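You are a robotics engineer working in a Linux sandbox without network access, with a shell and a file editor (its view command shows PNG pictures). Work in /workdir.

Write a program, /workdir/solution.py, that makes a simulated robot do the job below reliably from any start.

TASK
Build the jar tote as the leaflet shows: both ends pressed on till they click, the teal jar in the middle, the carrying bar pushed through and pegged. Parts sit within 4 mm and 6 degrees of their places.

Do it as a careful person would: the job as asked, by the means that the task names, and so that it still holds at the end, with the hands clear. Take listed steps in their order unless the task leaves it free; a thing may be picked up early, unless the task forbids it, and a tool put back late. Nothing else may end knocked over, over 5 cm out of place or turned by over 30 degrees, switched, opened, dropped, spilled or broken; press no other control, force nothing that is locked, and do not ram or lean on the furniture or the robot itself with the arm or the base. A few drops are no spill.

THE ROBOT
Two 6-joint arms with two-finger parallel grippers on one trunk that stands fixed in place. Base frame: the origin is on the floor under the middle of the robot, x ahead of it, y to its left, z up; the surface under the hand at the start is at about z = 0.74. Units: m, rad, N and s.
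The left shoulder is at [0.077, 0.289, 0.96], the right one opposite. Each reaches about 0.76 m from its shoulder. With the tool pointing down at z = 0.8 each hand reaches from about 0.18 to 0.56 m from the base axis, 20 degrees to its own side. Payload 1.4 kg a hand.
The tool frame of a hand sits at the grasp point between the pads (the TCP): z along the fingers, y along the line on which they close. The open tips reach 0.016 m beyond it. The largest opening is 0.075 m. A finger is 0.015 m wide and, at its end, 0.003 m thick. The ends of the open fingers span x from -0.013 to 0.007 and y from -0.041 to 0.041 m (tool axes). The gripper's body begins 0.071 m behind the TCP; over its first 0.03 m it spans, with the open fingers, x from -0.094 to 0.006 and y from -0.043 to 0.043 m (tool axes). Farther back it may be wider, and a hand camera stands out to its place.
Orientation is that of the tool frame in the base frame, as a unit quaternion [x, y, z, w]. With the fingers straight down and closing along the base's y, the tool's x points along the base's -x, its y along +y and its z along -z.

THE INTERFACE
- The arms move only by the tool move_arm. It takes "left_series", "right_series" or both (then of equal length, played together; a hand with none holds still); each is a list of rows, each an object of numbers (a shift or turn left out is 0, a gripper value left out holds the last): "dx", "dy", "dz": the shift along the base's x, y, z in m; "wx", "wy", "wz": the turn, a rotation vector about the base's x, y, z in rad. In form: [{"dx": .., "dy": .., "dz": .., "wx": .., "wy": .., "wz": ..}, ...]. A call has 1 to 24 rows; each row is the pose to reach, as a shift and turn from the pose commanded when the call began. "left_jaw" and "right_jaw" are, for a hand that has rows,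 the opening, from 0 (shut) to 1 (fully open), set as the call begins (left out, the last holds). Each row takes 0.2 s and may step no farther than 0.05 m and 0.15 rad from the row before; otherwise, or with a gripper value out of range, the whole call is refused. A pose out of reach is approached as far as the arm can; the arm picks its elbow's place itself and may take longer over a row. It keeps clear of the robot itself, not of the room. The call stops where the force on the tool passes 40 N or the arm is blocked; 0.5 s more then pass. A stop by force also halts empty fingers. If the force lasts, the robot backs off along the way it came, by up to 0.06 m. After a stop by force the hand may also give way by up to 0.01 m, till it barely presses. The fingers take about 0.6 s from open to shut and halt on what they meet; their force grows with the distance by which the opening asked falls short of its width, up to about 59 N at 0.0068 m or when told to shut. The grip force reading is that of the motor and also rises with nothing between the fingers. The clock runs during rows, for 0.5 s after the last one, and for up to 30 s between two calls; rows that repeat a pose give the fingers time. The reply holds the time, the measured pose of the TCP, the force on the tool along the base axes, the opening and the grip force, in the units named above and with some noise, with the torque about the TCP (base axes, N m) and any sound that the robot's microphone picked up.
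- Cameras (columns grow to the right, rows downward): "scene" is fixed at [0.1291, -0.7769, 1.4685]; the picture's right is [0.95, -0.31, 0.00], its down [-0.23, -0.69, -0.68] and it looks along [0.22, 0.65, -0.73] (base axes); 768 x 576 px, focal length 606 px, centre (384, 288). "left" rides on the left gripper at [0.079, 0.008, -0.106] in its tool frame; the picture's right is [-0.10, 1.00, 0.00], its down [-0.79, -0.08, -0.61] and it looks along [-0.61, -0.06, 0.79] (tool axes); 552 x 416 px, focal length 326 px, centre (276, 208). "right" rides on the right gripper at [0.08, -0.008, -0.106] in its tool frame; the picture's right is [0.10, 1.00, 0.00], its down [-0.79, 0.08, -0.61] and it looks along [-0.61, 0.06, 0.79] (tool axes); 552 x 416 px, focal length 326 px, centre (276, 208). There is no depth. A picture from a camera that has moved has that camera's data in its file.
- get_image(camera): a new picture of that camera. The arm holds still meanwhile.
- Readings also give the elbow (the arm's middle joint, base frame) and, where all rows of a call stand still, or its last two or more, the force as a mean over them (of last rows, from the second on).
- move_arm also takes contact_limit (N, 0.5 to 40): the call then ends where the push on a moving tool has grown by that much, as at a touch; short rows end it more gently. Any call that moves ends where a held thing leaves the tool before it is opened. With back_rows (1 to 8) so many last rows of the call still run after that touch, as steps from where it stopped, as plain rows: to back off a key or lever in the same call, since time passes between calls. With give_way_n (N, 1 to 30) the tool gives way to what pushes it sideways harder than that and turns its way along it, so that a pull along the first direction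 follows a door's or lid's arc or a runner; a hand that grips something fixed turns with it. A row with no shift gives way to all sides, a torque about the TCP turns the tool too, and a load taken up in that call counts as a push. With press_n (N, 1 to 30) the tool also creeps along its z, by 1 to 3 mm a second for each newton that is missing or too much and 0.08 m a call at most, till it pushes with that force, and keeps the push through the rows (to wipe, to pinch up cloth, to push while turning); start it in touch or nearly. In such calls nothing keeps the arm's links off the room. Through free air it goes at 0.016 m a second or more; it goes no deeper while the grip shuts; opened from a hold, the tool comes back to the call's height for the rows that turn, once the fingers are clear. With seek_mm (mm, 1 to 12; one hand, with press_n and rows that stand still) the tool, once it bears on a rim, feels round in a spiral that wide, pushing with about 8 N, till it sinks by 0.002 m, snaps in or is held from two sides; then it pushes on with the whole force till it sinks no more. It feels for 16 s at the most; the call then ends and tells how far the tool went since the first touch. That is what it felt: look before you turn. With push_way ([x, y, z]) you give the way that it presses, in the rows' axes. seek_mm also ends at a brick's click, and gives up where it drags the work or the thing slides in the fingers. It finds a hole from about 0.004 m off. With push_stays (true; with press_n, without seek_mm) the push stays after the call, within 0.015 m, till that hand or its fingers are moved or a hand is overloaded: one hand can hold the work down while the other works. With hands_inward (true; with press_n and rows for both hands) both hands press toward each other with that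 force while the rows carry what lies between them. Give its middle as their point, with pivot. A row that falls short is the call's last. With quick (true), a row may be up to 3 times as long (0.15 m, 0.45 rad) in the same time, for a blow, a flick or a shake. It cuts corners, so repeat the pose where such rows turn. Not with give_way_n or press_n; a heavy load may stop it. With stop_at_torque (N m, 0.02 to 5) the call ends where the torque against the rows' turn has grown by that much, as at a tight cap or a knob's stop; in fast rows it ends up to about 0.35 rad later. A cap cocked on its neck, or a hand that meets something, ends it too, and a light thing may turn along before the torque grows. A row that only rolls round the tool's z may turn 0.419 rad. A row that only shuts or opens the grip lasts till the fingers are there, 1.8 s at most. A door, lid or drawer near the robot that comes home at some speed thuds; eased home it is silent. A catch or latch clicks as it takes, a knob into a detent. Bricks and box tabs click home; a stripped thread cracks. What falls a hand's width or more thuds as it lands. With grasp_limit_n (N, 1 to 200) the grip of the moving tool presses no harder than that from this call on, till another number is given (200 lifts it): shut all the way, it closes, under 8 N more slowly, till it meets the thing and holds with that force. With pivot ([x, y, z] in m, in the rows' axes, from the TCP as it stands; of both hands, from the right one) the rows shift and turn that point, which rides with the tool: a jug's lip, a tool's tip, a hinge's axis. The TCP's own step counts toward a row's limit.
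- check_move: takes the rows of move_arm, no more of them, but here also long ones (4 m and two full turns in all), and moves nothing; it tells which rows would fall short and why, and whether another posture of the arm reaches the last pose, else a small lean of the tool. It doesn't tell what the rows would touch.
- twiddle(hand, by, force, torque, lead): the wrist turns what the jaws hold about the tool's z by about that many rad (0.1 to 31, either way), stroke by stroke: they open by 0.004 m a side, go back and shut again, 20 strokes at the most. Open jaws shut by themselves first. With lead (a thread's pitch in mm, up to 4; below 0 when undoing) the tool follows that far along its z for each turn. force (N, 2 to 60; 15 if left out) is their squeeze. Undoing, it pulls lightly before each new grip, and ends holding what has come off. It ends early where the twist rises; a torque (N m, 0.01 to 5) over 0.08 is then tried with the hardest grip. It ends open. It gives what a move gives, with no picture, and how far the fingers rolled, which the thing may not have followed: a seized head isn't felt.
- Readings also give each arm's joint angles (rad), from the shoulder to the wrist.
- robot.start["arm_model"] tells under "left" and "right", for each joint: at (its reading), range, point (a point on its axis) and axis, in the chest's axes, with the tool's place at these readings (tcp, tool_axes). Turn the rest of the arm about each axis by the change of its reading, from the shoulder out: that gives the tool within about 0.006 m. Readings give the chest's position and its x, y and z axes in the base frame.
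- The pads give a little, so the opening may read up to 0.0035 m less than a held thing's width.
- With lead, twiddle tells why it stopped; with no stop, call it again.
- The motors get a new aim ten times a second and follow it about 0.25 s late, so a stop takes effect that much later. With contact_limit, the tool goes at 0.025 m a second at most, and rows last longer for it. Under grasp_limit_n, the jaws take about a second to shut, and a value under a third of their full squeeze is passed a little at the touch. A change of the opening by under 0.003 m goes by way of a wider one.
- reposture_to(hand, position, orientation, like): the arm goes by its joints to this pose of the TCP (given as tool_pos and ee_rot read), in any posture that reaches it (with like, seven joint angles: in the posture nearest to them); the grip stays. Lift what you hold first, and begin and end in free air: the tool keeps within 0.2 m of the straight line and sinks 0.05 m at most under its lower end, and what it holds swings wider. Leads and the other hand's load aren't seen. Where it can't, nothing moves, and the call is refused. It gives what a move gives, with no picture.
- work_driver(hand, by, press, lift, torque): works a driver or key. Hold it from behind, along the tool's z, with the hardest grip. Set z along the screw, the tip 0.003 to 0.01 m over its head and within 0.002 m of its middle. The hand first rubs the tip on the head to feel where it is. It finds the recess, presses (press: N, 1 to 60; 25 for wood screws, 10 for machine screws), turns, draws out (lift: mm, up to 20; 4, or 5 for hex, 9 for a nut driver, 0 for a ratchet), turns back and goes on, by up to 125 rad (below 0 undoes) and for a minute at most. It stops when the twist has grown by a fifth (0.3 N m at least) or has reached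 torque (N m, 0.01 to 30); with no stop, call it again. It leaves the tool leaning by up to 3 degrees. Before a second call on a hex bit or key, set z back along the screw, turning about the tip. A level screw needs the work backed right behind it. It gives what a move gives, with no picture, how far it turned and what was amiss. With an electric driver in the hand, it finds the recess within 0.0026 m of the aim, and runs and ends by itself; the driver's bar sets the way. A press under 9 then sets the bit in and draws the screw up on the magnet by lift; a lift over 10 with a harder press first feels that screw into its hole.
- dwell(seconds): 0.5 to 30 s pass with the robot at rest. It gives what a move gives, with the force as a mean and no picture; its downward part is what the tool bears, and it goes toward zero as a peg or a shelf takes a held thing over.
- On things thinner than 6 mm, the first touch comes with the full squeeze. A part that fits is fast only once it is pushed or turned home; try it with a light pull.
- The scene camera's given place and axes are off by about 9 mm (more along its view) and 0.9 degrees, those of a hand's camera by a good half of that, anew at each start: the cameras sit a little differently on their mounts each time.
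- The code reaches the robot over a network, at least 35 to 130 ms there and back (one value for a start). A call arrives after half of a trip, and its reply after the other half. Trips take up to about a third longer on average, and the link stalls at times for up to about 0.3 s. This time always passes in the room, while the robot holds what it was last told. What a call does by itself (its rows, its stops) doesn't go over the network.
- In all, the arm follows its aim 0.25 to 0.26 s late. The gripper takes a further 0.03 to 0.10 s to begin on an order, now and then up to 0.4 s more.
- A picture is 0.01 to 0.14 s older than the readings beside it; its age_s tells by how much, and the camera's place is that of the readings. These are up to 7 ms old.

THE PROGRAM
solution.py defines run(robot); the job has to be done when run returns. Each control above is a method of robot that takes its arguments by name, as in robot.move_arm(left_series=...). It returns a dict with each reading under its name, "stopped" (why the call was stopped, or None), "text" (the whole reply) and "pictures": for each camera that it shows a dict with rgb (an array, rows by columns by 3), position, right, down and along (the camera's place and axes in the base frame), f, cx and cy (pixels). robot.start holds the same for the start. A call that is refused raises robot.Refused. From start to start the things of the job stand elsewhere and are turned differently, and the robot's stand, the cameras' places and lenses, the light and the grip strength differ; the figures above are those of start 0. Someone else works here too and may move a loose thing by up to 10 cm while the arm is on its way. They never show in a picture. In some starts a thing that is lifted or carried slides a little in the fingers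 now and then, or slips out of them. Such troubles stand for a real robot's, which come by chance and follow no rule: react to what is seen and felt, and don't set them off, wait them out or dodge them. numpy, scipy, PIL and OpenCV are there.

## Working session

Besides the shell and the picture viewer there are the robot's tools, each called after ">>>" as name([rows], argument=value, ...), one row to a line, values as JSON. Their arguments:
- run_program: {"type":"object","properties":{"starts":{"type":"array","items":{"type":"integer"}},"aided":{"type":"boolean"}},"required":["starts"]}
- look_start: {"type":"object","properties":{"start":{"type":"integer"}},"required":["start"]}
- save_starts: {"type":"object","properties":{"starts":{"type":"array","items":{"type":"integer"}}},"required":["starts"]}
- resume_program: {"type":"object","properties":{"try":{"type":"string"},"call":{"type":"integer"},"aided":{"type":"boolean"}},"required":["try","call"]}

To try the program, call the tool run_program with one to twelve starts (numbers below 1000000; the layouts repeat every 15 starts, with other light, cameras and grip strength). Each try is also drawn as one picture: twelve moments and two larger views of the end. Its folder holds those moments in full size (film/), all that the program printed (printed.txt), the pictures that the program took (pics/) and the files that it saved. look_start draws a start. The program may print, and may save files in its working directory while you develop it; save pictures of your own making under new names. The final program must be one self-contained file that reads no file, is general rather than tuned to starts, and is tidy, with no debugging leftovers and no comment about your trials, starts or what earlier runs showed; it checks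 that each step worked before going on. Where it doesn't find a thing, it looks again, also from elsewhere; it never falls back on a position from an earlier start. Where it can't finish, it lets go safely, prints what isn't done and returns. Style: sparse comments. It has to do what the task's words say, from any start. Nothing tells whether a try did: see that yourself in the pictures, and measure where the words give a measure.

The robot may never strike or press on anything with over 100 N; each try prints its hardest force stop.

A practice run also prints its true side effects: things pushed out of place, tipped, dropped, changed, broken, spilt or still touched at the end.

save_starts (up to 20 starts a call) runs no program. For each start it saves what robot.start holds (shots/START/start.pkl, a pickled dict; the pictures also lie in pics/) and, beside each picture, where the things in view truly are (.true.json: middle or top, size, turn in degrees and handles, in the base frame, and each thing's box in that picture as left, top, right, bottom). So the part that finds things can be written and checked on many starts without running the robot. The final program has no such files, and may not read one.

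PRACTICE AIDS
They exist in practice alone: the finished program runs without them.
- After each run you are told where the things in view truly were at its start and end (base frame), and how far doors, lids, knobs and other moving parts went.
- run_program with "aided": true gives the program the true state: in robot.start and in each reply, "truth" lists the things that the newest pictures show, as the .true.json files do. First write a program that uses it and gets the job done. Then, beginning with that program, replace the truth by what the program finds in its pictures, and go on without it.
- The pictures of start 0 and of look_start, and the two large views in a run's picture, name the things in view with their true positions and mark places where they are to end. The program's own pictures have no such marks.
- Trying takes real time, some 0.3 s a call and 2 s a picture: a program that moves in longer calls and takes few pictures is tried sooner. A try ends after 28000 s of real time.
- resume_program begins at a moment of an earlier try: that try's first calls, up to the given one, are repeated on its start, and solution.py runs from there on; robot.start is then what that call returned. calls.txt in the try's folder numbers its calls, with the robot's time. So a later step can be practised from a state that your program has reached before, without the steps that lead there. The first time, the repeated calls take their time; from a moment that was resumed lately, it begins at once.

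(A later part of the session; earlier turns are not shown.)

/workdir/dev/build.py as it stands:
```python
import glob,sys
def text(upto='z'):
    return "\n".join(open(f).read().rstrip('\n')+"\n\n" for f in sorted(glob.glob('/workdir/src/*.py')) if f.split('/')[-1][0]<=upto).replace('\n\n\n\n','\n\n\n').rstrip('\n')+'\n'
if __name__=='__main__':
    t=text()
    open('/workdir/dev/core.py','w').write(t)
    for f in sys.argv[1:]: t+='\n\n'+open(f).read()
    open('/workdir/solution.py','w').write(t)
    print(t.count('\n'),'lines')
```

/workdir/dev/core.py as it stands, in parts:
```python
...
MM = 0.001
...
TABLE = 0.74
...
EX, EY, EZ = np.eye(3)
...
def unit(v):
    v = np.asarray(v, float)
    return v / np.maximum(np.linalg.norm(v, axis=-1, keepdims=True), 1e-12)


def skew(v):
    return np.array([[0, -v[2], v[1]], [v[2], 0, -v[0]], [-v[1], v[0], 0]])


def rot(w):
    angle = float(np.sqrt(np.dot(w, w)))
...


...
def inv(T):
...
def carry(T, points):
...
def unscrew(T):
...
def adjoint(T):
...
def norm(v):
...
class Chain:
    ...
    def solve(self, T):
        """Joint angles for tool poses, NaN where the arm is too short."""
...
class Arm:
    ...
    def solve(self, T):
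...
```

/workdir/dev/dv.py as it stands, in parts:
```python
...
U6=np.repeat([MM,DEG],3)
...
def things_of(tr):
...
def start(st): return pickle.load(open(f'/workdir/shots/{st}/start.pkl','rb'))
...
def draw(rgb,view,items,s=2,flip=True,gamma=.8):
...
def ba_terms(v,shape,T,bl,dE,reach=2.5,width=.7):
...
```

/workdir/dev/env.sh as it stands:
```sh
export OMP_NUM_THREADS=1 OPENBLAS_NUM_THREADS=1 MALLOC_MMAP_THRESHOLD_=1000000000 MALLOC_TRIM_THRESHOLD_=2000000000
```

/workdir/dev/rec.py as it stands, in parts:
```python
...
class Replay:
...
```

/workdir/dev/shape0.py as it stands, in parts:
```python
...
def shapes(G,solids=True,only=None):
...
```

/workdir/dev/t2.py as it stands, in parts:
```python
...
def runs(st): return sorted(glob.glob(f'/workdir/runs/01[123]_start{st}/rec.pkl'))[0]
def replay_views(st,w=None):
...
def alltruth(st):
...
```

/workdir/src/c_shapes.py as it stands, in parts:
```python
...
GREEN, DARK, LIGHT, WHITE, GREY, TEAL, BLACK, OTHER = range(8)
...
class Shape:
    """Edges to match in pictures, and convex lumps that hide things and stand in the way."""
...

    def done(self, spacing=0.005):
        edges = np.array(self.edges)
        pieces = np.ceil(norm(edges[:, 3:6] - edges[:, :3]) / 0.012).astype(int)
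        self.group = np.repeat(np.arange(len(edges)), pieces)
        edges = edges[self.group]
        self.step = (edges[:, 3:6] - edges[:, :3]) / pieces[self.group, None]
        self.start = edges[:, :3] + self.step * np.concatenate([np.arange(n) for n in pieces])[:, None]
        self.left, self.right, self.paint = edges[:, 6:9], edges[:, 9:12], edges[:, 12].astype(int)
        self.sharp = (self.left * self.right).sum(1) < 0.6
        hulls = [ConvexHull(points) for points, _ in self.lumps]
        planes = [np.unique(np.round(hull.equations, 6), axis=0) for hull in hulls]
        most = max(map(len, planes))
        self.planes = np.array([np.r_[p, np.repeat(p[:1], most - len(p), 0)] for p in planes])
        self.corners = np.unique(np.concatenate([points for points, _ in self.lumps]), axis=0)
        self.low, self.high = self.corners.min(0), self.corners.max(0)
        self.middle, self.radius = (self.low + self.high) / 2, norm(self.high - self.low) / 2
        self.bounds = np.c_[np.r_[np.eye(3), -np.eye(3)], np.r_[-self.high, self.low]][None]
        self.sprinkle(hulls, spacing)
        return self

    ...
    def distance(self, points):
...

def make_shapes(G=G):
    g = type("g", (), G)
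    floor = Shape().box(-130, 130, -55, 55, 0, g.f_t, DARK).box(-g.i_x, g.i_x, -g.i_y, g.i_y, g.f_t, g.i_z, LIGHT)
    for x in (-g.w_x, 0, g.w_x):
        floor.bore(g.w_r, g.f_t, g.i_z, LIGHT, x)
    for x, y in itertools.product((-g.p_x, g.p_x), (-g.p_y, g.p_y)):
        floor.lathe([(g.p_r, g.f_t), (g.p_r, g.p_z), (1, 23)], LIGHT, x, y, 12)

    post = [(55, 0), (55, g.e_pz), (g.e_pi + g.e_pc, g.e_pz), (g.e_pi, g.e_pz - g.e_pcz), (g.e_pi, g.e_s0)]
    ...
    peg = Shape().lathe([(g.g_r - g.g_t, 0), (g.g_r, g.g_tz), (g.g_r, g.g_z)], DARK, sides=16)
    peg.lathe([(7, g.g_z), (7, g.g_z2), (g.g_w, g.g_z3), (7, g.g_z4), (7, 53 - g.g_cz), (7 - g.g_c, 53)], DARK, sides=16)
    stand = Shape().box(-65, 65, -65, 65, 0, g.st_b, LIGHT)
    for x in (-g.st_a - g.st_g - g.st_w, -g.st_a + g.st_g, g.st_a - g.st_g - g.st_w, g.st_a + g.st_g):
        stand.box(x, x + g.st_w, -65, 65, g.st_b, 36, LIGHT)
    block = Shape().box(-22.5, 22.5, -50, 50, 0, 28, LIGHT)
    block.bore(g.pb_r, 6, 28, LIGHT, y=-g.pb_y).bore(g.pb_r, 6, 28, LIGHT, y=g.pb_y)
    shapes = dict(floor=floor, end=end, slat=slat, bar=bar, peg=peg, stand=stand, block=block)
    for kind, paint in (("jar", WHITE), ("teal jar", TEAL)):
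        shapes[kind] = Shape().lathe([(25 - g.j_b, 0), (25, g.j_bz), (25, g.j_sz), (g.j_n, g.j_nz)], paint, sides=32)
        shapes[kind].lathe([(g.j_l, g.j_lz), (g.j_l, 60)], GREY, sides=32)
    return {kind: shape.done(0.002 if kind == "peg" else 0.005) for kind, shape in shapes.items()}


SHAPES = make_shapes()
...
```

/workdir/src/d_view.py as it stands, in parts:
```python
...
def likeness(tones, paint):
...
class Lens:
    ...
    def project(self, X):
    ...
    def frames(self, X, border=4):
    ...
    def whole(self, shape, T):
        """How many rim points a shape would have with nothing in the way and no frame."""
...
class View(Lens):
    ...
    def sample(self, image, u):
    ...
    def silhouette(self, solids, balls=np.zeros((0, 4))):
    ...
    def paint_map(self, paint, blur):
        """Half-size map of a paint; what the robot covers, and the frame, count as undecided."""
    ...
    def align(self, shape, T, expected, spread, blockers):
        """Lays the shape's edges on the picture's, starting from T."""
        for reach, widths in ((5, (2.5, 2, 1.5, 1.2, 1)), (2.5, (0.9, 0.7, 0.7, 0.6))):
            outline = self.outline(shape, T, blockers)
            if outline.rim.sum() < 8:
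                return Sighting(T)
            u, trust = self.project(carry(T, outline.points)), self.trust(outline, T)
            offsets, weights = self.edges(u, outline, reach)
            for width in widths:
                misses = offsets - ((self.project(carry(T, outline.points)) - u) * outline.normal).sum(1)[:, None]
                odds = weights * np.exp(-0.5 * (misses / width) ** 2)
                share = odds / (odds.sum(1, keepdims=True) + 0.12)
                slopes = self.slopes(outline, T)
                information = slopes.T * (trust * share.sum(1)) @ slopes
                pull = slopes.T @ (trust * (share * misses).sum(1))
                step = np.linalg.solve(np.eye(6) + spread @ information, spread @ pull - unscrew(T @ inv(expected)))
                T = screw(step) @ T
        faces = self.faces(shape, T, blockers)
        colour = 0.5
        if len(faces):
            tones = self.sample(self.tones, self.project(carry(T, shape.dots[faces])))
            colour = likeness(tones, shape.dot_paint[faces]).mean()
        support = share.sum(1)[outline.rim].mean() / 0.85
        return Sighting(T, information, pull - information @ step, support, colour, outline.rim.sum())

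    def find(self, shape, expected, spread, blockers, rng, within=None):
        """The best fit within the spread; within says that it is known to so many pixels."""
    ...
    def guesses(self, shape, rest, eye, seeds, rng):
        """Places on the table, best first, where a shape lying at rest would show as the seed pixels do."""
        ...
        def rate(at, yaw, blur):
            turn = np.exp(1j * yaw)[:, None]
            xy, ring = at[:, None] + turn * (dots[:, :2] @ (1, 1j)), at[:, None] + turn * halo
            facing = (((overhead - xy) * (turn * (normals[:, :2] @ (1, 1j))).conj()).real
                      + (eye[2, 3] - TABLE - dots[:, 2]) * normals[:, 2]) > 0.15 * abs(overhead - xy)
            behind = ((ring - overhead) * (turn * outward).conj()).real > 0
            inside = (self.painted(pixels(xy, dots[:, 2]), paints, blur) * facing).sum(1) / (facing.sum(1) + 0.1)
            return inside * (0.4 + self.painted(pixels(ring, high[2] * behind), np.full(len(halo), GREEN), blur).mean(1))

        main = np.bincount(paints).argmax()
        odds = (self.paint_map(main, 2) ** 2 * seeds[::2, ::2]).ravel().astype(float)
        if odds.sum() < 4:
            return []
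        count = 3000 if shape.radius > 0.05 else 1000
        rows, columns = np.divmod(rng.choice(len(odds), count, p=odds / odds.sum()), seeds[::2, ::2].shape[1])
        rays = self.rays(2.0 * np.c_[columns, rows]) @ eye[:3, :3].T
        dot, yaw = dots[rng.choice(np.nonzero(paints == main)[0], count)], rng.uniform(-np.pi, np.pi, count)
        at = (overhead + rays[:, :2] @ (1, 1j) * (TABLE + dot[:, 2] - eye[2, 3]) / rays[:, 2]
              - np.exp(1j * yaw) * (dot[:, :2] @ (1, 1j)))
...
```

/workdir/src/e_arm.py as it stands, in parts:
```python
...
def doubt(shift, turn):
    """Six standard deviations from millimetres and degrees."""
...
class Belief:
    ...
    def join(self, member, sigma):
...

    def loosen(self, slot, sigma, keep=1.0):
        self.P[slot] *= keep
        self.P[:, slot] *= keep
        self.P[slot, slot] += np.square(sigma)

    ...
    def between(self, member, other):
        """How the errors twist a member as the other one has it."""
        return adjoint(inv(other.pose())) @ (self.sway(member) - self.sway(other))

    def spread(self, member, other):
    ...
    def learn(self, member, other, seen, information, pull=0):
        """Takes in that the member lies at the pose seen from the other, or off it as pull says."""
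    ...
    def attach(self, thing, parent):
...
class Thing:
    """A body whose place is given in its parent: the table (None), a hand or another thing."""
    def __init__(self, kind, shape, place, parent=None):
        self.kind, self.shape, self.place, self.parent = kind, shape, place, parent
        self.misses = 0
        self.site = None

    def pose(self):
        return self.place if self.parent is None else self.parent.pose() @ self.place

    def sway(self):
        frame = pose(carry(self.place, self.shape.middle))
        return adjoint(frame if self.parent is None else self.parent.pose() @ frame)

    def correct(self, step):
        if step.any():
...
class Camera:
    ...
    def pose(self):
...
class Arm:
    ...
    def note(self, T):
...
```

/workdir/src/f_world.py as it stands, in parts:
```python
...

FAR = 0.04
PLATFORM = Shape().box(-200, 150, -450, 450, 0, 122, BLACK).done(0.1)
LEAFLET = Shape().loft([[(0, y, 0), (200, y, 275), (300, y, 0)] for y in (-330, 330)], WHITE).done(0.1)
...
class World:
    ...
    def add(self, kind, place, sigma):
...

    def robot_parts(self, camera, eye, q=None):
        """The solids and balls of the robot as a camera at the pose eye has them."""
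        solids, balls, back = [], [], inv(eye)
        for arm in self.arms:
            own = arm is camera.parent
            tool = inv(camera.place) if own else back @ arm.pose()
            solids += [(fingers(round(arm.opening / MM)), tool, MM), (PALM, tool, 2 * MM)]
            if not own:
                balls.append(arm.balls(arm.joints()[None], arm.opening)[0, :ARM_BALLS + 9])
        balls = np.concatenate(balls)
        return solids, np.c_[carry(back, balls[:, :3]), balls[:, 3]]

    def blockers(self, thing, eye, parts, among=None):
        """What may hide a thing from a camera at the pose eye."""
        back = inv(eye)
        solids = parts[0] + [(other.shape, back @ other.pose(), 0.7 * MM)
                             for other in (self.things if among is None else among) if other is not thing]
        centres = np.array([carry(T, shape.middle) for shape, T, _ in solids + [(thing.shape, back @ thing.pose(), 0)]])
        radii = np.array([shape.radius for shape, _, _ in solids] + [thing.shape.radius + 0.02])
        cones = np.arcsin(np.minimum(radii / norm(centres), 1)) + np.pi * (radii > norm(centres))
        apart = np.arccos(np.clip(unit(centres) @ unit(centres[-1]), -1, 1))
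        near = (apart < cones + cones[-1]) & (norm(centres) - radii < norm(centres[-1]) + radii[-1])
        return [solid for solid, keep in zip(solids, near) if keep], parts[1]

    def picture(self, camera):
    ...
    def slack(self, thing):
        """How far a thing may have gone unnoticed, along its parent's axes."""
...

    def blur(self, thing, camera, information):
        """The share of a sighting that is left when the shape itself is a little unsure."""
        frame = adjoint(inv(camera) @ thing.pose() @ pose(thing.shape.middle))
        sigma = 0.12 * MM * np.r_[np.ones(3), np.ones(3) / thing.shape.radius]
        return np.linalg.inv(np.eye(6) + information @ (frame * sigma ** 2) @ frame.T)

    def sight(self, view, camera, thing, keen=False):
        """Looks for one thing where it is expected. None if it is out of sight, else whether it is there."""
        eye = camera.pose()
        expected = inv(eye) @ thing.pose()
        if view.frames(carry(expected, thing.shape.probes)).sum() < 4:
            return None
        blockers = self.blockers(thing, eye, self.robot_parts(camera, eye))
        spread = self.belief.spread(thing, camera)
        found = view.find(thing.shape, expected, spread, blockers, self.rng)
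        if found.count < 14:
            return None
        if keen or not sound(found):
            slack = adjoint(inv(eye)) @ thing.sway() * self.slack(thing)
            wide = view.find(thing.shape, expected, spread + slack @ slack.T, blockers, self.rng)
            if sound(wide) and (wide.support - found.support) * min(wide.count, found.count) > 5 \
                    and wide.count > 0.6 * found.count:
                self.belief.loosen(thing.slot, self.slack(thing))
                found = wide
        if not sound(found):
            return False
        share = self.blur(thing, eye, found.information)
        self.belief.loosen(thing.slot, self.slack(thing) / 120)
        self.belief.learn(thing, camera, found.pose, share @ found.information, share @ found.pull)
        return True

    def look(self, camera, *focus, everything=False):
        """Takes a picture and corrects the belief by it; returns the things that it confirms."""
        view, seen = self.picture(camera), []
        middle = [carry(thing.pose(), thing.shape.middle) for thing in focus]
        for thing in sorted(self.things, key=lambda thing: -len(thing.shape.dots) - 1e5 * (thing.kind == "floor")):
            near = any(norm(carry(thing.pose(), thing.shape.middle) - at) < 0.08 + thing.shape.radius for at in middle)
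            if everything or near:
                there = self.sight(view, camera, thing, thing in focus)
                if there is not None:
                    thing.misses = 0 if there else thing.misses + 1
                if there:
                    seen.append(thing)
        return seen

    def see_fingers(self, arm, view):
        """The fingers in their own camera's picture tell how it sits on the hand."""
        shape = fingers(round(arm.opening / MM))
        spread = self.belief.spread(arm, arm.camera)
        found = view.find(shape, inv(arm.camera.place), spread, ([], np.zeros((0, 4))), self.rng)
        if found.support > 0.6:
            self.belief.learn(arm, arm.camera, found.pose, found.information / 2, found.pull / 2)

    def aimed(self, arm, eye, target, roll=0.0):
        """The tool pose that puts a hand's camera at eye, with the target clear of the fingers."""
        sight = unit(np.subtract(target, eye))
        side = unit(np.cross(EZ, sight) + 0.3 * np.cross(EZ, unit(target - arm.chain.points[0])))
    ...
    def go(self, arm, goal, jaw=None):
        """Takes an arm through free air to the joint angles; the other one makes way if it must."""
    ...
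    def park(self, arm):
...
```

View /workdir/dev/m1.png

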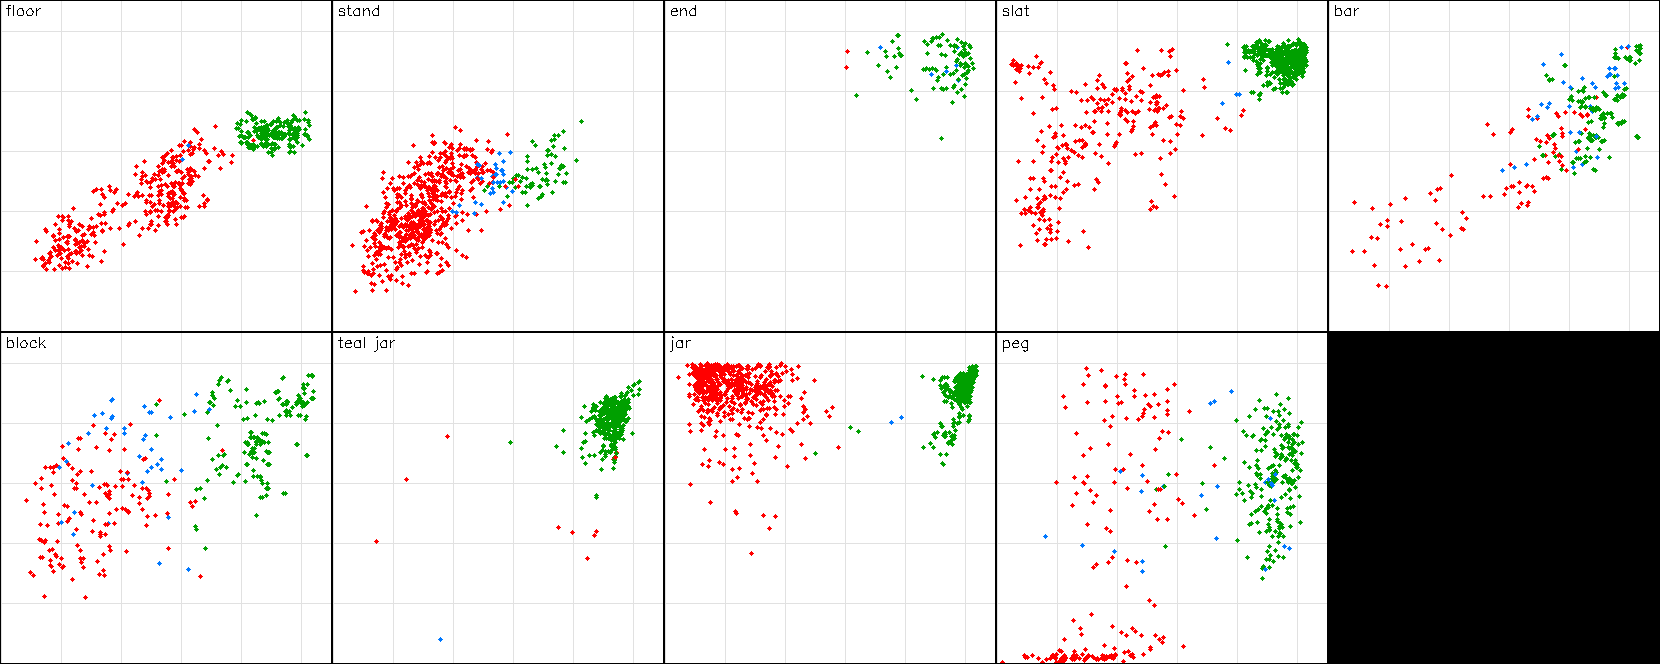

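```bash
cd /workdir; python - <<'EOF'
p='src/c_shapes.py'; s=open(p).read()
s=s.replace('''    def done(self, spacing''','''    def join(self, other, shift):
        self.edges += [row + np.r_[shift, shift, np.zeros(7)] for row in other.edges]
        self.lumps += [(points + shift, paint) for points, paint in other.lumps]
        return self

    def done(self, spacing''')
s=s.replace('''    for kind, paint in (("jar", WHITE)''','''    shapes["full stand"] = Shape().join(stand, np.zeros(3)).join(end, SEATS["end"][0]).join(end, SEATS["end"][1])
    for kind, paint in (("jar", WHITE)''')
s=s.replace('''def make_shapes(''','''SEATS = {"end": np.array([(-35, 0, 7.5), (35, 0, 7.5)]) * MM, "peg": np.array([(0, -27, 6), (0, 27, 6)]) * MM}


def make_shapes(''')
open(p,'w').write(s)
p='src/d_view.py'; s=open(p).read()
s=s.replace('''        colour = 0.5
        if len(faces):
            tones = self.sample(self.tones, self.project(carry(T, shape.dots[faces])))
            colour = likeness(tones, shape.dot_paint[faces]).mean()
''','''        colour = 0.5
        if len(faces) > 5:
            paints = shape.dot_paint[faces]
            alike = likeness(self.sample(self.tones, self.project(carry(T, shape.dots[faces]))), paints)
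            counts = np.bincount(paints)
            colour = np.exp(np.average(np.log((np.bincount(paints, alike) + 0.5) / (counts + 1)), weights=counts ** 0.5))
''')
s=s.replace('''        main = np.bincount(paints).argmax()
''','''        main = np.bincount(paints[dots[:, 2] < 0.045]).argmax()
''')
s=s.replace("high[2] * behind","min(high[2], 0.06) * behind")
open(p,'w').write(s)
p='src/e_arm.py'; s=open(p).read()
s=s.replace('''        self.misses = 0
''','''        self.hits = self.misses = 0
''')
s=s.replace('''        return adjoint(inv(other.pose())) @ (self.sway(member) - self.sway(other))''','''        return adjoint(inv(other.pose())) @ (self.sway(member) - self.sway(other))''')
s=s.replace('''    def loosen(self''','''    def leave(self, member):
        self.members.remove(member)
        self.P = np.delete(np.delete(self.P, member.slot, 0), member.slot, 1)
        for each in self.members:
            each.slot = each.slot - len(member.slot) * (each.slot > member.slot[0])

    def loosen(self''')
open(p,'w').write(s)
p='src/f_world.py'; s=open(p).read()
old=s[s.index('        share = self.blur(thing'):s.index('    def see_fingers')]
new='''        self.belief.loosen(thing.slot, self.slack(thing) / 120)
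        self.accept(thing, camera, found)
        return True

    def accept(self, thing, camera, found):
        """Learns from a sighting, allowing for the shape itself being a little unsure."""
        frame = adjoint(found.pose @ pose(thing.shape.middle))
        sigma = 0.12 * MM * np.r_[np.ones(3), np.ones(3) / thing.shape.radius]
        share = np.linalg.inv(np.eye(6) + found.information @ (frame * sigma ** 2) @ frame.T)
        self.belief.learn(thing, camera, found.pose, share @ found.information, share @ found.pull)

    def check(self, view, camera, things, focus=()):
        """Corrects the belief by a picture, largest things first; returns those that it confirms."""
        seen = []
        for thing in sorted(things, key=lambda thing: -len(thing.shape.dots)):
            there = self.sight(view, camera, thing, thing in focus)
            if there:
                thing.hits, thing.misses = thing.hits + 1, 0
                seen.append(thing)
            elif there is not None:
                thing.misses += 1
        return seen

    def look(self, camera, *focus):
        near = [thing for thing in self.things if any(
            norm(thing.middle() - other.middle()) < 0.1 + thing.shape.radius for other in focus)]
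        return self.check(self.picture(camera), camera, near, focus)

'''
s=s.replace(old,new)
old=s[s.index('    def blur(self'):s.index('    def sight(self')]
s=s.replace(old,'')
s=s.replace('''    def robot_parts''','''    def forget(self, thing):
        self.things.remove(thing)
        self.belief.leave(thing)

    def all(self, kind):
        return [thing for thing in self.things if thing.kind == kind]

    def robot_parts''')
s=s.replace('''    def blockers(self, thing, eye, parts, among=None):''','''    def blockers(self, thing, eye, parts):''')
s=s.replace('''        solids = parts[0] + [(other.shape, back @ other.pose(), 0.7 * MM)
                             for other in (self.things if among is None else among) if other is not thing]
''','''        solids = parts[0] + [(other.shape, back @ other.pose(), 0.7 * MM) for other in self.things if other is not thing]
''')
open(p,'w').write(s)
p='src/e_arm.py'; s=open(p).read()
s=s.replace('''        return self.place if self.parent is None else self.parent.pose() @ self.place

    def sway(self):
        frame''','''        return self.place if self.parent is None else self.parent.pose() @ self.place

    def middle(self):
        return carry(self.pose(), self.shape.middle)

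    def sway(self):
        frame''')
open(p,'w').write(s)
EOF
cat > src/g_find.py <<'EOF'
# ---------------------------------------------------------------- finding the things

STOCK = {"floor": 1, "stand": 1, "end": 2, "slat": 4, "bar": 1, "block": 1, "teal jar": 1, "jar": 2, "peg": 2}
ROUND = ("jar", "teal jar", "peg")
HOLDERS = {"end": "stand", "peg": "block"}
# How each kind may lie on the table; the first way is the upright one.
RESTS = {kind: [np.eye(4)] for kind in SHAPES}
RESTS["end"].append(pose((-0.085, 0, 0.008), rot(EY * np.pi / 2)))
RESTS["slat"].append(pose((0, 0.014, 0.006), rot(EX * np.pi / 2)))
RESTS["bar"] = [pose(0.008 * EZ), pose(0.008 * EZ, rot(EX * np.pi / 2))]
RESTS["jar"].append(pose((-0.03, 0, 0.025), rot(EY * np.pi / 2)))
RESTS["teal jar"] = RESTS["jar"]
RESTS["peg"].append(pose((-0.026, 0, 0.007), rot(EY * np.pi / 2)))
WORK_AREA = np.array([(0.17, -0.62), (0.7, 0.52)])
GRID = np.dstack(np.meshgrid(np.arange(0.2, 0.9, 0.01), np.arange(-0.5, 0.75, 0.01), TABLE))
# Shoulder, elbow and wrist for looking at the near, middle and far part of the table.
GAZES = np.array([(-0.11, 0.3, -0.14), (-0.12, 0.14, -0.22), (0.02, -0.04, -0.34)])


def overlap(a, b):
    if norm(a.middle() - b.middle()) > a.shape.radius + b.shape.radius:
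        return False
    if {a.kind, b.kind} == {"peg", "block"} and abs(a.pose()[2, 3] - b.pose()[2, 3]) > 0.004:
        return False
    return any((second.shape.distance(carry(inv(second.pose()) @ first.pose(), first.shape.dots[:200])) < -0.002).any()
               or norm(first.middle() - second.middle()) < 0.008 for first, second in ((a, b), (b, a)))


class Scout:
    """Finds the things that the world lacks, and how far the free table reaches."""

    def __init__(self, world):
        self.world = world
        self.green = np.zeros(GRID.shape[:2], bool)

    def lacking(self):
        return [kind for kind, count in STOCK.items() if len(self.world.all(kind)) < count]

    def seeds(self, view, eye):
        """The pixels over the work area that show nothing known."""
        u = np.dstack(np.meshgrid(*(np.arange(0, n, 4) for n in view.size))).reshape(-1, 2)
        rays = view.rays(u) @ eye[:3, :3].T
        spots = eye[:2, 3] + rays[:, :2] * (TABLE + 0.02 - eye[2, 3]) / np.minimum(rays[:, 2:], -1e-3)
        area = ((spots > WORK_AREA[0]) & (spots < WORK_AREA[1])).all(1).reshape(view.size[::-1] // 4)
        known = view.silhouette([(thing.shape, inv(eye) @ thing.pose(), 0) for thing in self.world.things])
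        return cv2.resize(area.astype(np.uint8), tuple(view.size)) * (1 - view.covered) * (1 - known)

    def candidates(self, view, camera, kind, ways):
        """Sightings of new things of a kind: each with its place, and the share of it that is in sight."""
        world, shape, eye = self.world, SHAPES[kind], camera.pose()
        seeds, parts, found = self.seeds(view, eye), world.robot_parts(camera, eye), []
        places = [holder.pose() @ pose(seat) for holder in world.all(HOLDERS.get(kind)) for seat in SEATS[kind]]
        for rest in RESTS[kind][:ways]:
            places += view.guesses(shape, rest, eye, seeds, world.rng)[:STOCK.get(kind, 1) + 3]
        for place in places:
            trial = Thing(kind, shape, place)
            if not any(overlap(trial, thing) for thing in world.things):
                own = adjoint(inv(eye)) @ trial.sway() * doubt((30, 30, 0.3), (0.1, 0.1, 10))
                sighting = view.find(shape, inv(eye) @ place, own @ own.T + world.belief.spread(None, camera),
                                     world.blockers(trial, eye, parts), world.rng, within=3)
                found.append((sighting, place, sighting.count / view.whole(shape, sighting.pose)))
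        return sorted(found, key=lambda each: -each[0].support - 0.3 * each[0].colour - 0.1 * each[2])

    def discover(self, view, camera, kind, ways, ease):
        world = self.world
        for sighting, place, share in self.candidates(view, camera, kind, ways):
            if sighting.support < 0.78 - ease or sighting.colour < 0.35 or share < 0.75 - 2 * ease or sighting.count < 15:
                continue
            trial = Thing(kind, SHAPES[kind], camera.pose() @ sighting.pose)
            if len(world.all(kind)) == STOCK.get(kind) or any(overlap(trial, thing) for thing in world.things):
                continue
            upright = kind in ROUND and place[2, 2] > 0.9
            thing = world.add(kind, place, doubt((50, 50, 0.15), (0.05, 0.05, 0 if upright else 20)))
            world.accept(thing, camera, sighting)
            if kind == "full stand":
                return self.unpack(thing)

    def unpack(self, stand):
        stand.kind, stand.shape = "stand", SHAPES["stand"]
        for seat in SEATS["end"]:
            end = self.world.add("end", pose(seat), doubt((1, 3, 0.3), (0.1, 1, 0.5)))
            end.parent = stand
            self.world.belief.attach(end, None)

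    def scan(self, camera, ways=1, ease=0.0):
        world = self.world
        view = world.picture(camera)
        world.check(view, camera, world.things)
        for thing in [thing for thing in world.things if thing.parent is None and thing.misses > min(thing.hits, 2)]:
            world.forget(thing)
        if {"stand", "end"} <= set(self.lacking()) and not world.all("end"):
            self.discover(view, camera, "full stand", 1, ease + 0.08)
        for kind in self.lacking():
            if ways > 1 or kind not in ("stand", "end"):
                self.discover(view, camera, kind, ways, ease)
        if camera.parent is not None:
            X = carry(inv(camera.pose()), GRID)
            self.green |= view.frames(X) & (view.sample(view.paint_map(GREEN, 4), view.project(X) / 2) > 0.6)
        return view

    def bounds(self):
        """Puts the wall where the table's green ends on the left, and the leaflet where it ends ahead."""
        x, y = GRID[0, :, 0], GRID[:, 0, 1]
        self.world.wall = np.median(np.where(self.green, y[:, None], 0).max(0)[(x > 0.25) & (x < 0.5)]) + 0.01
        reach = np.where(self.green, x, 0).max(1)
        bands = np.lib.stride_tricks.sliding_window_view(reach[y < 0.3], 40)
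        first = np.sort(bands, 1)[:, -12:].mean(1).argmin()
        self.world.leaflet = np.percentile(bands[first], 60) + 0.005, y[first + 20]

    def survey(self, ways=1, rounds=3):
        """Looks the table over from ever new places till all things are known."""
        world = self.world
        left, right = world.arms
        for again in range(rounds):
            self.scan(world.scene, ways, 0.04 * again)
            for arm, turns in ((right, (0.6, -0.25)), (left, (-0.7, 0.0))):
                world.park(world.other(arm))
                for turn, gazes in zip(turns, (GAZES[::-1], GAZES)):
                    for gaze in gazes:
                        aside = world.rng.uniform(-1, 1, 6) * (0.25, 0.05, 0, 0, 0.15, 0.5) * (again > 0)
                        world.go(arm, np.r_[turn, gaze, 0, 0] + aside, jaw=0.02)
                        self.scan(arm.camera, ways, 0.04 * again)
                        if again and not self.lacking():
                            return
            self.bounds()
            if not self.lacking():
                return
EOF
python dev/build.py; cd dev; cat > t5.py <<'EOF'
from t2 import *
for st in map(int,sys.argv[1:]):
    R=Replay(runs(st)); w=World(R); sc=Scout(w); t0=time.process_time()
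    for arm in w.arms: w.see_fingers(arm,View(R.start['pictures'][arm.hand],arm.camera.table))
    log=R.log; pics=[i for i,l in enumerate(log) if l[0]=='get_image']; first={}
    for k in (0,3,2,1,6,5,4,10,9,8,13,12,11):
        i=pics[k]
        for arm in w.arms:
            h=arm.hand; r=([R.start]+[l[2] for l in log[:i] if l[0]=='move_arm' and h+'_series' in l[1]])[-1]
            arm.opening=r[h+'_grip_width']; arm.note(pose(r[h+'_tool_pos'],Rotation.from_quat(r[h+'_ee_rot']).as_matrix()))
        R.i=i; cam={'scene':w.scene,'left':w.arms[0].camera,'right':w.arms[1].camera}[log[i][1]['camera']]
        before=list(w.things); sc.scan(cam)
        for t in w.things: first.setdefault(t,k)
        for t in before:
            if t not in w.things: print('  forgot',k,t.kind,t.middle()*1000)
    sc.bounds(); T=things_of(alltruth(st)); out=''
    for t in w.things:
        d=[(P[:3,3]-t.pose()[:3,3],P) for k,P in T if k==t.kind]; e,P=min(d,key=lambda a:norm(a[0]))
        out+=' %s@%d:%.0f'%(t.kind[:2],first[t],norm(e)*1000)+('!%d'%t.misses if t.misses else '')
    print(st,'%.0fs'%(time.process_time()-t0),sc.lacking(),out,'wall %.2f'%w.wall,np.array(w.leaflet),[(round(t['centre'][0]-.0965,3),t['centre'][1]) for t in alltruth(st) if t['name']=='leaflet'])
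    cv2.imwrite(f'/tmp/green{st}.png',sc.green[::-1].astype(np.uint8)*255)
EOF
. ./env.sh; (python t5.py 0 1 2 3 4 5 6 7 >/tmp/a & python t5.py 8 9 10 11 12 13 14 >/tmp/b; wait); cat /tmp/a /tmp/b
```

```text
1335 lines
0 8s []  fl@0:2 sl@0:3 sl@0:1 ba@0:1 bl@0:2 te@0:2 ja@0:1 ja@0:1 pe@0:4 pe@0:3 sl@3:4 sl@3:3 st@9:4 en@9:3 en@9:4 wall 0.44 [0.63 0.03] [(0.616, 0.013)]
1 9s ['slat']  fl@0:2 ba@0:3 bl@0:3 te@0:3 ja@0:4 ja@0:3 pe@0:3 pe@0:3 st@3:2 en@3:4 en@3:3 sl@3:1 sl@3:3 sl@3:1 wall 0.43 [ 0.62 -0.04] []
2 6s []  st@0:12 en@0:12 en@0:12 fl@0:10 sl@0:11 sl@0:12 bl@0:10 te@0:10 ja@0:10 ja@0:12 pe@0:10 pe@0:10 sl@3:11 sl@3:11 ba@2:44 wall 0.44 [0.68 0.05] []
3 11s ['peg']  fl@0:5 bl@0:3 te@0:3 ja@0:4 ja@0:5 pe@0:6 st@3:6 en@3:8 en@3:9 sl@3:5 sl@3:6 ba@1:4 sl@10:6 sl@8:7 wall 0.44 [ 0.66 -0.24] [(0.644, -0.157)]
4 6s []  st@0:4 en@0:4 en@0:3 fl@0:3 sl@0:2 sl@0:2 ba@0:2 bl@0:4 te@0:3 ja@0:3 ja@0:3 pe@0:5 pe@0:4 sl@3:5 sl@3:4 wall 0.53 [0.65 0.07] []
5 7s []  fl@0:6 sl@0:7 sl@0:8 ba@0:6 te@0:3 ja@0:4 ja@0:6 pe@0:4 pe@0:4 st@3:11 en@3:9 en@3:11 sl@3:9 sl@3:10 bl@6:4 wall 0.49 [0.65 0.02] [(0.646, 0.004)]
6 5s []  st@0:5 en@0:3 en@0:1 fl@0:6 sl@0:5 sl@0:5 sl@0:6 ba@0:7 bl@0:9 te@0:8 ja@0:7 ja@0:7 pe@0:9 pe@0:7 sl@3:4 wall 0.44 [ 0.65 -0.21] []
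7 8s []  fl@0:8 sl@0:18 sl@0:18 ba@0:20 bl@0:6 te@0:5 ja@0:8 ja@0:17 pe@0:9 pe@0:25!1 st@3:16 en@3:15 en@3:15 sl@3:18 sl@3:21 wall 0.55 [0.62 0.07] []
  forgot 2 end [499.15 145.06 832.99]
  forgot 1 jar [ 310.7  -314.3   770.01]
  forgot 6 block [ 287.55 -401.61  754.01]
  forgot 6 teal jar [ 226.04 -307.83  770.  ]
8 9s ['end', 'block']  sl@0:18 ba@0:35!1 ja@0:22 st@3:15 en@3:17 sl@3:12 sl@3:15 sl@3:3 fl@2:14 pe@2:14 ja@1:19 te@6:18 pe@6:19 wall 0.44 [ 0.69 -0.01] []
9 11s []  bl@0:7 ja@0:6 pe@0:6 st@3:8 en@3:8 en@3:9 sl@3:6 sl@3:10 sl@3:10 fl@2:7 ja@2:6 ba@1:6 te@1:7 pe@5:5!1 sl@10:8 wall 0.44 [ 0.69 -0.06] []
10 6s []  fl@0:3 sl@0:5 sl@0:6 ba@0:4 bl@0:3 te@0:3 ja@0:4 ja@0:5 pe@0:3 pe@0:4 st@3:6 en@3:7 en@3:6 sl@3:4 sl@3:4 wall 0.43 [ 0.69 -0.05] []
11 8s []  sl@0:11 ba@0:10 bl@0:8 te@0:9 ja@0:9 ja@0:9 fl@3:12 sl@3:13 sl@3:16 sl@2:14 pe@1:11 pe@6:8 st@9:15 en@9:16 en@9:14 wall 0.49 [0.61 0.  ] [(0.616, -0.032)]
12 9s []  fl@0:3 sl@0:5 ba@0:5 bl@0:5 te@0:5 ja@0:6 ja@0:5 pe@0:6 st@3:4 en@3:4 en@3:4 sl@3:3 sl@3:4 pe@6:4 sl@12:6 wall 0.49 [ 0.59 -0.01] [(0.614, -0.024)]
13 7s []  st@0:15 en@0:16 en@0:17 fl@0:15 sl@0:16 sl@0:16 bl@0:12 te@0:13 ja@0:14 ja@0:14 pe@0:12 sl@3:15 sl@3:15 ba@2:14 pe@2:14!1 wall 0.43 [ 0.69 -0.04] []
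14 5s []  st@0:15 en@0:16 en@0:16 fl@0:10 sl@0:12 sl@0:10 ba@0:10 bl@0:7 te@0:8 ja@0:11 ja@0:9 pe@0:8 sl@3:14 sl@3:14 pe@2:9 wall 0.43 [ 0.63 -0.12] [(0.617, -0.1)]
```

```bash
cd /workdir/dev; . ./env.sh; cat > t6.py <<'EOF'
from t2 import *
# scene camera: pose + focal + distortion + centre + grow, things near truth
for st in range(0,15,1):
    it=replay_views(st); w,_,_=next(it)
    TT=things_of(alltruth(st))
    for k,T in TT: w.add(k,T,doubt((.3,.3,.05),(0,0,.3)))
    w,cam,v=next(it)
    for k in range(2): seen=w.check(v,cam,w.things)
    e=cam.pose(); parts=w.robot_parts(cam,e); n=len(seen); A=np.zeros((11+3*n,)*2); b=np.zeros(11+3*n)
    for j,th in enumerate(seen):
        T=inv(e)@th.pose(); r=ba_terms(v,th.shape,T,w.blockers(th,e,parts),[])
        if r is None: continue
        S,_,miss,W,o=r; u=v.project(carry(T,o.points))-v.centre; rad=(u*o.normal).sum(1)
        J=np.zeros((len(S),len(b))); J[:,:6]=S; J[:,6]=rad; J[:,7]=rad*(u**2).sum(1)/v.f**2; J[:,8:10]=o.normal; J[:,10]=o.rim
        J[:,11+3*j:14+3*j]=(S@adjoint(inv(e))@th.sway())[:,[0,1,5]]
        A+=J.T*W@J; b+=J.T@(W*miss)
    A+=np.diag(1/np.r_[np.ones(6),.05,.1,.01,.01,1,np.tile([.0003,.0003,.005],n)]**2); x=np.linalg.solve(A,b); sd=np.sqrt(np.diag(np.linalg.inv(A)))
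    print(st,'f',v.f,'df%% %.2f±%.2f'%(x[6]*100,sd[6]*100),'k1 %.3f±%.3f'%(x[7],sd[7]),'grow %.2f'%x[10],'cam',unscrew(inv(cam.given)@cam.place)/U6,n)
EOF
python t6.py
```

```text
0 f 606.2 df% -0.39±0.34 k1 0.003±0.012 grow -0.08 cam [  3.51 -15.45  -1.43  -0.48  -0.39  -0.78] 13
1 f 757.4 df% 0.19±0.48 k1 0.005±0.006 grow -0.09 cam [-1.48  6.45 -5.96 -0.47 -0.56  0.13] 15
2 f 723.3 df% -0.12±0.17 k1 0.003±0.014 grow -0.06 cam [-1.66 -1.86  4.52 -0.47  0.67  0.77] 15
3 f 791.3 df% -0.13±0.41 k1 0.041±0.033 grow -0.04 cam [  3.62  -3.47 -21.14   0.33  -0.66   0.42] 13
4 f 629.6 df% -0.37±0.31 k1 0.003±0.007 grow -0.08 cam [ -9.48  -1.89 -21.72  -0.51   0.15   0.61] 13
5 f 645.8 df% -0.21±0.27 k1 0.001±0.007 grow -0.11 cam [-5.59  2.34 -1.08 -0.42  0.43  0.84] 13
6 f 791.3 df% -0.41±0.51 k1 -0.009±0.045 grow -0.07 cam [  5.88  -0.16 -26.18  -0.3   -0.2    0.2 ] 15
7 f 703.1 df% -0.50±0.28 k1 0.008±0.008 grow -0.08 cam [ 4.33  0.69 -6.28 -0.04  0.04 -0.01] 15
8 f 761.4 df% -1.03±0.61 k1 -0.010±0.017 grow -0.09 cam [-0.62 -8.93 14.98 -0.42  0.56 -0.06] 13
9 f 791.3 df% -0.14±0.35 k1 0.012±0.017 grow -0.08 cam [ 2.86 -4.53 10.73 -1.33 -0.15 -0.05] 14
10 f 650.7 df% -0.54±0.36 k1 -0.014±0.009 grow -0.09 cam [-3.77 -0.71  0.92  0.13 -0.    0.55] 12
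11 f 791.3 df% 0.29±0.73 k1 0.003±0.041 grow -0.06 cam [ 6.4  -2.16  9.9  -1.04 -0.15 -0.03] 12
12 f 791.3 df% -0.09±0.66 k1 -0.007±0.050 grow -0.06 cam [ -2.19 -10.23  -6.53   0.05   0.67   0.14] 12
13 f 791.3 df% -0.25±0.37 k1 -0.003±0.019 grow -0.07 cam [-6.14  3.25 -1.36 -0.18 -0.38 -0.62] 15
14 f 791.3 df% -0.29±0.43 k1 0.007±0.018 grow -0.07 cam [ 5.    1.97 -2.77 -0.17 -0.99 -0.88] 13
```

```bash
cd /workdir/dev; . ./env.sh; cat > t7.py <<'EOF'
from t2 import *
st=int(sys.argv[1]); R=Replay(runs(st)); w=World(R); sc=Scout(w); TT=things_of(alltruth(st))
def err(t): return min([P[:3,3]-t.pose()[:3,3] for k,P in TT if k==t.kind.replace('full ','')],key=norm)[:2]*1000
acc=w.accept
def accept(thing,camera,f):
    S=w.belief.spread(thing,camera); m=unscrew(f.pose@inv(thing.pose())@camera.pose()); chi=m@np.linalg.solve(S+1e-10*np.eye(6),m)
    acc(thing,camera,f); print('   %s s%.2f c%.2f n%d chi%.0f'%(thing.kind,f.support,f.colour,f.count,chi),np.round(err(thing)),end=';')
w.accept=accept
for arm in w.arms: w.see_fingers(arm,View(R.start['pictures'][arm.hand],arm.camera.table))
log=R.log; pics=[i for i,l in enumerate(log) if l[0]=='get_image']; ims=[]
for k in (0,3,2,1,6,5,4,10,9,8,13,12,11)[:int(sys.argv[2])]:
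    i=pics[k]
    for arm in w.arms:
        h=arm.hand; r=([R.start]+[l[2] for l in log[:i] if l[0]=='move_arm' and h+'_series' in l[1]])[-1]
        arm.opening=r[h+'_grip_width']; arm.note(pose(r[h+'_tool_pos'],Rotation.from_quat(r[h+'_ee_rot']).as_matrix()))
    R.i=i; cam={'scene':w.scene,'left':w.arms[0].camera,'right':w.arms[1].camera}[log[i][1]['camera']]
    print(k,cam.name,end=''); v=sc.scan(cam); print()
    e=cam.pose(); parts=w.robot_parts(cam,e)
    ims.append(cv2.resize(draw(v.rgb,v,[(th.shape,inv(e)@th.pose(),w.blockers(th,e,parts),(0,255,255)) for th in w.things],1,cam.name!='scene'),(552,416),interpolation=cv2.INTER_AREA))
while len(ims)%3: ims.append(ims[0]*0)
cv2.imwrite('m1.png',np.vstack([np.hstack(ims[i:i+3]) for i in range(0,len(ims),3)][-2:]))
EOF
python t7.py 8 3
```

```text
0 scene   slat s0.95 c0.92 n101 chi1 [21.  4.];   bar s1.03 c0.65 n121 chi1 [14. 10.];   block s1.02 c0.69 n68 chi2 [6. 5.];   teal jar s0.94 c0.67 n58 chi6 [8. 7.];   jar s1.02 c0.98 n55 chi41 [8. 4.];   jar s0.93 c0.94 n57 chi17 [13.  4.];
3 right   slat s0.99 c0.88 n159 chi18 [-21. -16.];   full stand s0.82 c0.82 n232 chi3 [  7. -14.];   slat s0.96 c0.89 n139 chi1 [-13. -22.];   slat s0.98 c0.86 n82 chi1 [ 21. -10.];   slat s0.93 c0.84 n119 chi2 [13.  6.];
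2 right   stand s0.51 c0.73 n79 chi1 [  9. -15.];   slat s0.73 c0.62 n113 chi11 [-14. -18.];   slat s0.70 c0.64 n93 chi2 [-12. -23.];   slat s0.61 c0.71 n55 chi14 [18. -8.];   slat s0.74 c0.72 n104 chi80 [22.  7.];   bar s0.93 c0.86 n82 chi2 [ 48. -10.];   jar s0.98 c0.85 n71 chi98 [-28. -21.];   floor s0.85 c0.61 n343 chi22 [ -0. -14.];   peg s0.89 c0.67 n29 chi45 [-11.  -3.];
```

View /workdir/dev/m1.png

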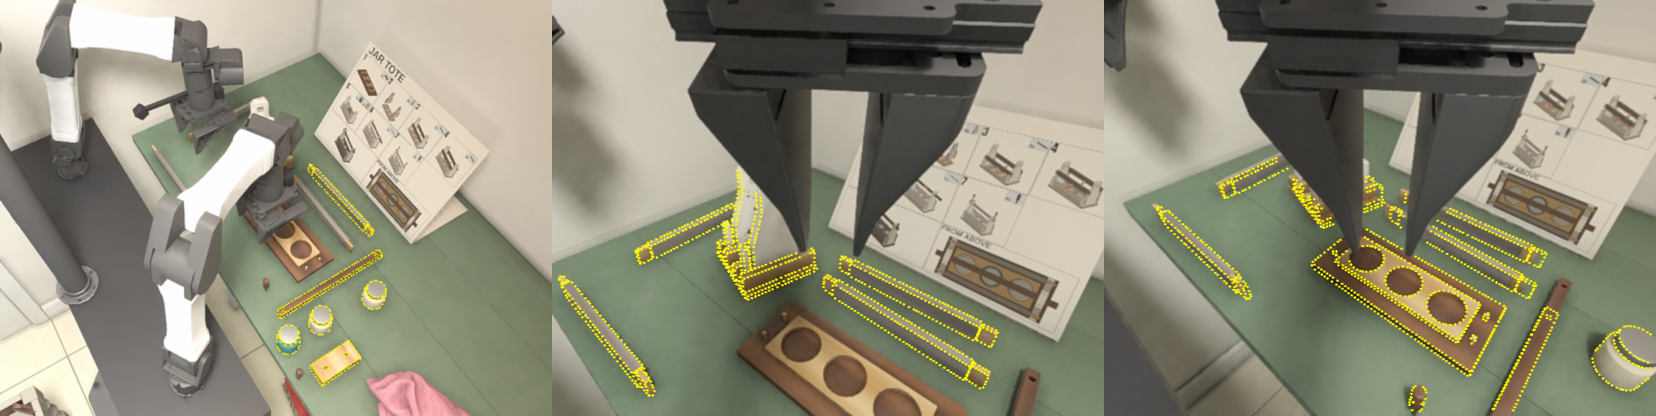

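```bash
cd /workdir; python - <<'EOF'
p='src/f_world.py'; s=open(p).read()
old=s[s.index('        blockers = self.blockers(thing, eye, self.robot_parts(camera, eye))\n        spread'):s.index('        if keen or not')]
new='''        blockers = self.blockers(thing, eye, self.robot_parts(camera, eye))
        spread = self.belief.spread(thing, camera)
        if self.vagueness(thing, camera) > 0.008:
            if STOCK[thing.kind] > 1 and self.vagueness(self.all("floor")[0], camera, thing.middle()) > 0.008:
                return None
            found = max((view.find(thing.shape, expected, spread, blockers, self.rng) for _ in range(3)),
                        key=lambda found: found.support * (found.count > 20))
            if found.support < 0.7 or found.count < 0.4 * view.whole(thing.shape, found.pose):
                return None if found.count < 0.6 * view.whole(thing.shape, found.pose) else False
        else:
            found = view.find(thing.shape, expected, spread, blockers, self.rng)
        if found.count < 14:
            return None
'''
s=s.replace(old,new)
s=s.replace('''    def sight(self''','''    def vagueness(self, thing, camera, point=None):
        """How unsure it is, across the line of sight, where a camera has a point that goes with a thing."""
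        X = carry(inv(camera.pose()), thing.middle() if point is None else point)
        across = skew(unit(X)) @ np.c_[np.eye(3), -skew(X)]
        return np.sqrt(np.trace(across @ self.belief.spread(thing, camera) @ across.T))

    def sight(self''')
s=s.replace('''FAR = 0.04
''','''STOCK = {"floor": 1, "stand": 1, "end": 2, "slat": 4, "bar": 1, "block": 1, "teal jar": 1, "jar": 2, "peg": 2}
FAR = 0.04
''')
open(p,'w').write(s)
p='src/g_find.py'; s=open(p).read()
s=s.replace('''STOCK = {"floor": 1, "stand": 1, "end": 2, "slat": 4, "bar": 1, "block": 1, "teal jar": 1, "jar": 2, "peg": 2}
''','')
old=s[s.index('        if {"stand", "end"}'):s.index('        for kind in self.lacking():')]
new='''        if not world.all("floor"):
            self.discover(view, camera, "floor", 1, ease)
        if not world.all("floor") or world.vagueness(world.all("floor")[0], camera) > 0.008:
            return view
        if not world.all("stand") and not world.all("end"):
            self.discover(view, camera, "full stand", 1, ease + 0.08)
'''
s=s.replace(old,new)
open(p,'w').write(s)
EOF
python dev/build.py; cd dev; sed -i 's/(0,3,2,1,6,5,4,10,9,8,13,12,11)/(2,3,1,0,6,5,4,10,9,8,13,12,11)/' t5.py t7.py
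. ./env.sh; (python t5.py 0 1 2 3 4 5 6 7 >/tmp/a & python t5.py 8 9 10 11 12 13 14 >/tmp/b; wait); cat /tmp/a /tmp/b; python - <<'EOF'
import cv2,numpy as np
cv2.imwrite('m1.png',cv2.resize(np.hstack([cv2.copyMakeBorder(cv2.imread(f'/tmp/green{s}.png'),1,1,1,1,0,value=(0,0,255)) for s in range(15)]),None,fx=1.5,fy=1.5))
EOF
```

```text
1353 lines
0 10s []  fl@2:2 sl@2:1 sl@2:3 sl@2:3 sl@3:3 ba@1:2 ja@1:3 ja@1:3 bl@0:4 te@0:4 pe@0:5 pe@0:4 st@9:2 en@9:1 en@9:2 wall 0.43 [0.63 0.03] [(0.616, 0.013)]
1 11s ['slat']  fl@2:2 sl@2:2 sl@2:1 ba@2:2 ja@2:3 st@3:1 en@3:2 en@3:2 sl@3:1 te@1:2 pe@1:3 bl@0:3 ja@0:3 pe@0:3 wall 0.43 [ 0.63 -0.04] []
2 10s []  fl@2:12 sl@2:15 sl@2:14 ba@2:23 sl@3:13 sl@3:14 te@1:10 ja@1:10 pe@1:9 st@0:16 en@0:17 en@0:18 bl@0:9 ja@0:11 pe@0:8 wall 0.43 [0.68 0.04] []
3 12s []  fl@2:5 sl@2:6 sl@2:6 ja@2:4 ja@2:5 st@3:7 en@3:9 en@3:9 sl@3:6 ba@1:4 te@1:3 bl@0:3 pe@0:3 pe@9:10 sl@8:8 wall 0.43 [ 0.66 -0.24] [(0.644, -0.157)]
4 8s []  fl@2:4 sl@2:5 ba@2:3 ja@2:3 ja@2:3 st@3:4 en@3:4 en@3:4 sl@3:5 sl@3:3 bl@1:4 te@1:4 pe@1:5 pe@1:4 sl@0:2 wall 0.53 [0.65 0.07] []
5 8s []  fl@2:2 ba@2:1 ja@2:1 ja@2:1 pe@2:3 pe@2:1 st@3:5 en@3:3 en@3:4 sl@3:2 sl@3:5 sl@3:5 bl@1:1 te@1:1 sl@0:2 wall 0.49 [0.65 0.01] [(0.646, 0.004)]
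6 12s []  fl@2:6 sl@2:6 ja@2:7 sl@3:6 sl@3:6 ba@1:7 te@1:8 ja@1:7 sl@0:7 bl@0:8 pe@0:8 pe@0:7 st@9:6 en@9:5 en@9:3 wall 0.44 [ 0.64 -0.21] []
7 8s []  fl@2:8 sl@2:6 ba@2:10 ja@2:12 ja@2:12 st@3:6 en@3:6 en@3:5 sl@3:11 sl@3:9 sl@3:4 bl@1:12 te@1:11 pe@1:12 pe@1:13 wall 0.53 [0.63 0.01] []
8 13s ['slat']  fl@2:12 ja@2:14 st@3:14 en@3:15 en@3:15 sl@3:14 sl@3:15 sl@3:11 ba@1:12 te@1:9 ja@1:10 pe@1:9 bl@0:12 pe@0:10 wall 0.43 [ 0.7  -0.09] []
9 9s ['block']  fl@2:12 sl@2:15 sl@2:6 ja@2:19 ja@2:18 st@3:10 en@3:11 en@3:11 sl@3:12 sl@3:7 ba@1:16 te@1:17 pe@6:20 pe@5:21!1 wall 0.43 [ 0.7 -0.1] []
10 9s []  fl@2:4 sl@2:3 sl@2:3 ba@2:5 ja@2:6 pe@2:3 st@3:6 en@3:6 en@3:6 sl@3:6 sl@3:5 te@1:4 ja@1:5 bl@0:5 pe@0:6 wall 0.43 [ 0.68 -0.05] []
  forgot 0 peg [ 242.63 -199.82  766.49]
11 13s []  fl@2:12 sl@2:13 sl@2:11 ba@2:14 ja@2:10 sl@3:14 te@1:11 ja@1:11 pe@1:11 bl@0:10 pe@0:11 sl@10:11 st@9:13 en@9:13 en@9:12 wall 0.49 [ 0.61 -0.01] [(0.616, -0.032)]
12 11s []  fl@2:3 sl@2:2 ja@2:5 st@3:3 en@3:3 en@3:4 sl@3:4 sl@3:4 ba@1:4 te@1:4 ja@1:4 bl@0:4 pe@0:7 pe@0:4 sl@12:4 wall 0.49 [ 0.62 -0.03] [(0.614, -0.024)]
13 9s []  fl@2:14 sl@2:14 sl@2:13 ba@2:14 pe@2:13 st@3:13 en@3:15 en@3:15 sl@3:15 sl@3:15 te@1:13 ja@1:15 ja@1:14 bl@0:14 pe@0:13 wall 0.44 [ 0.69 -0.01] []
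14 9s []  fl@2:12 sl@2:14 sl@2:16 sl@2:11 st@3:18 en@3:18 en@3:19 sl@3:15 ba@1:11 te@1:8 pe@1:9 pe@1:9 bl@0:8 ja@0:12 ja@0:10 wall 0.43 [ 0.63 -0.13] [(0.617, -0.1)]
```

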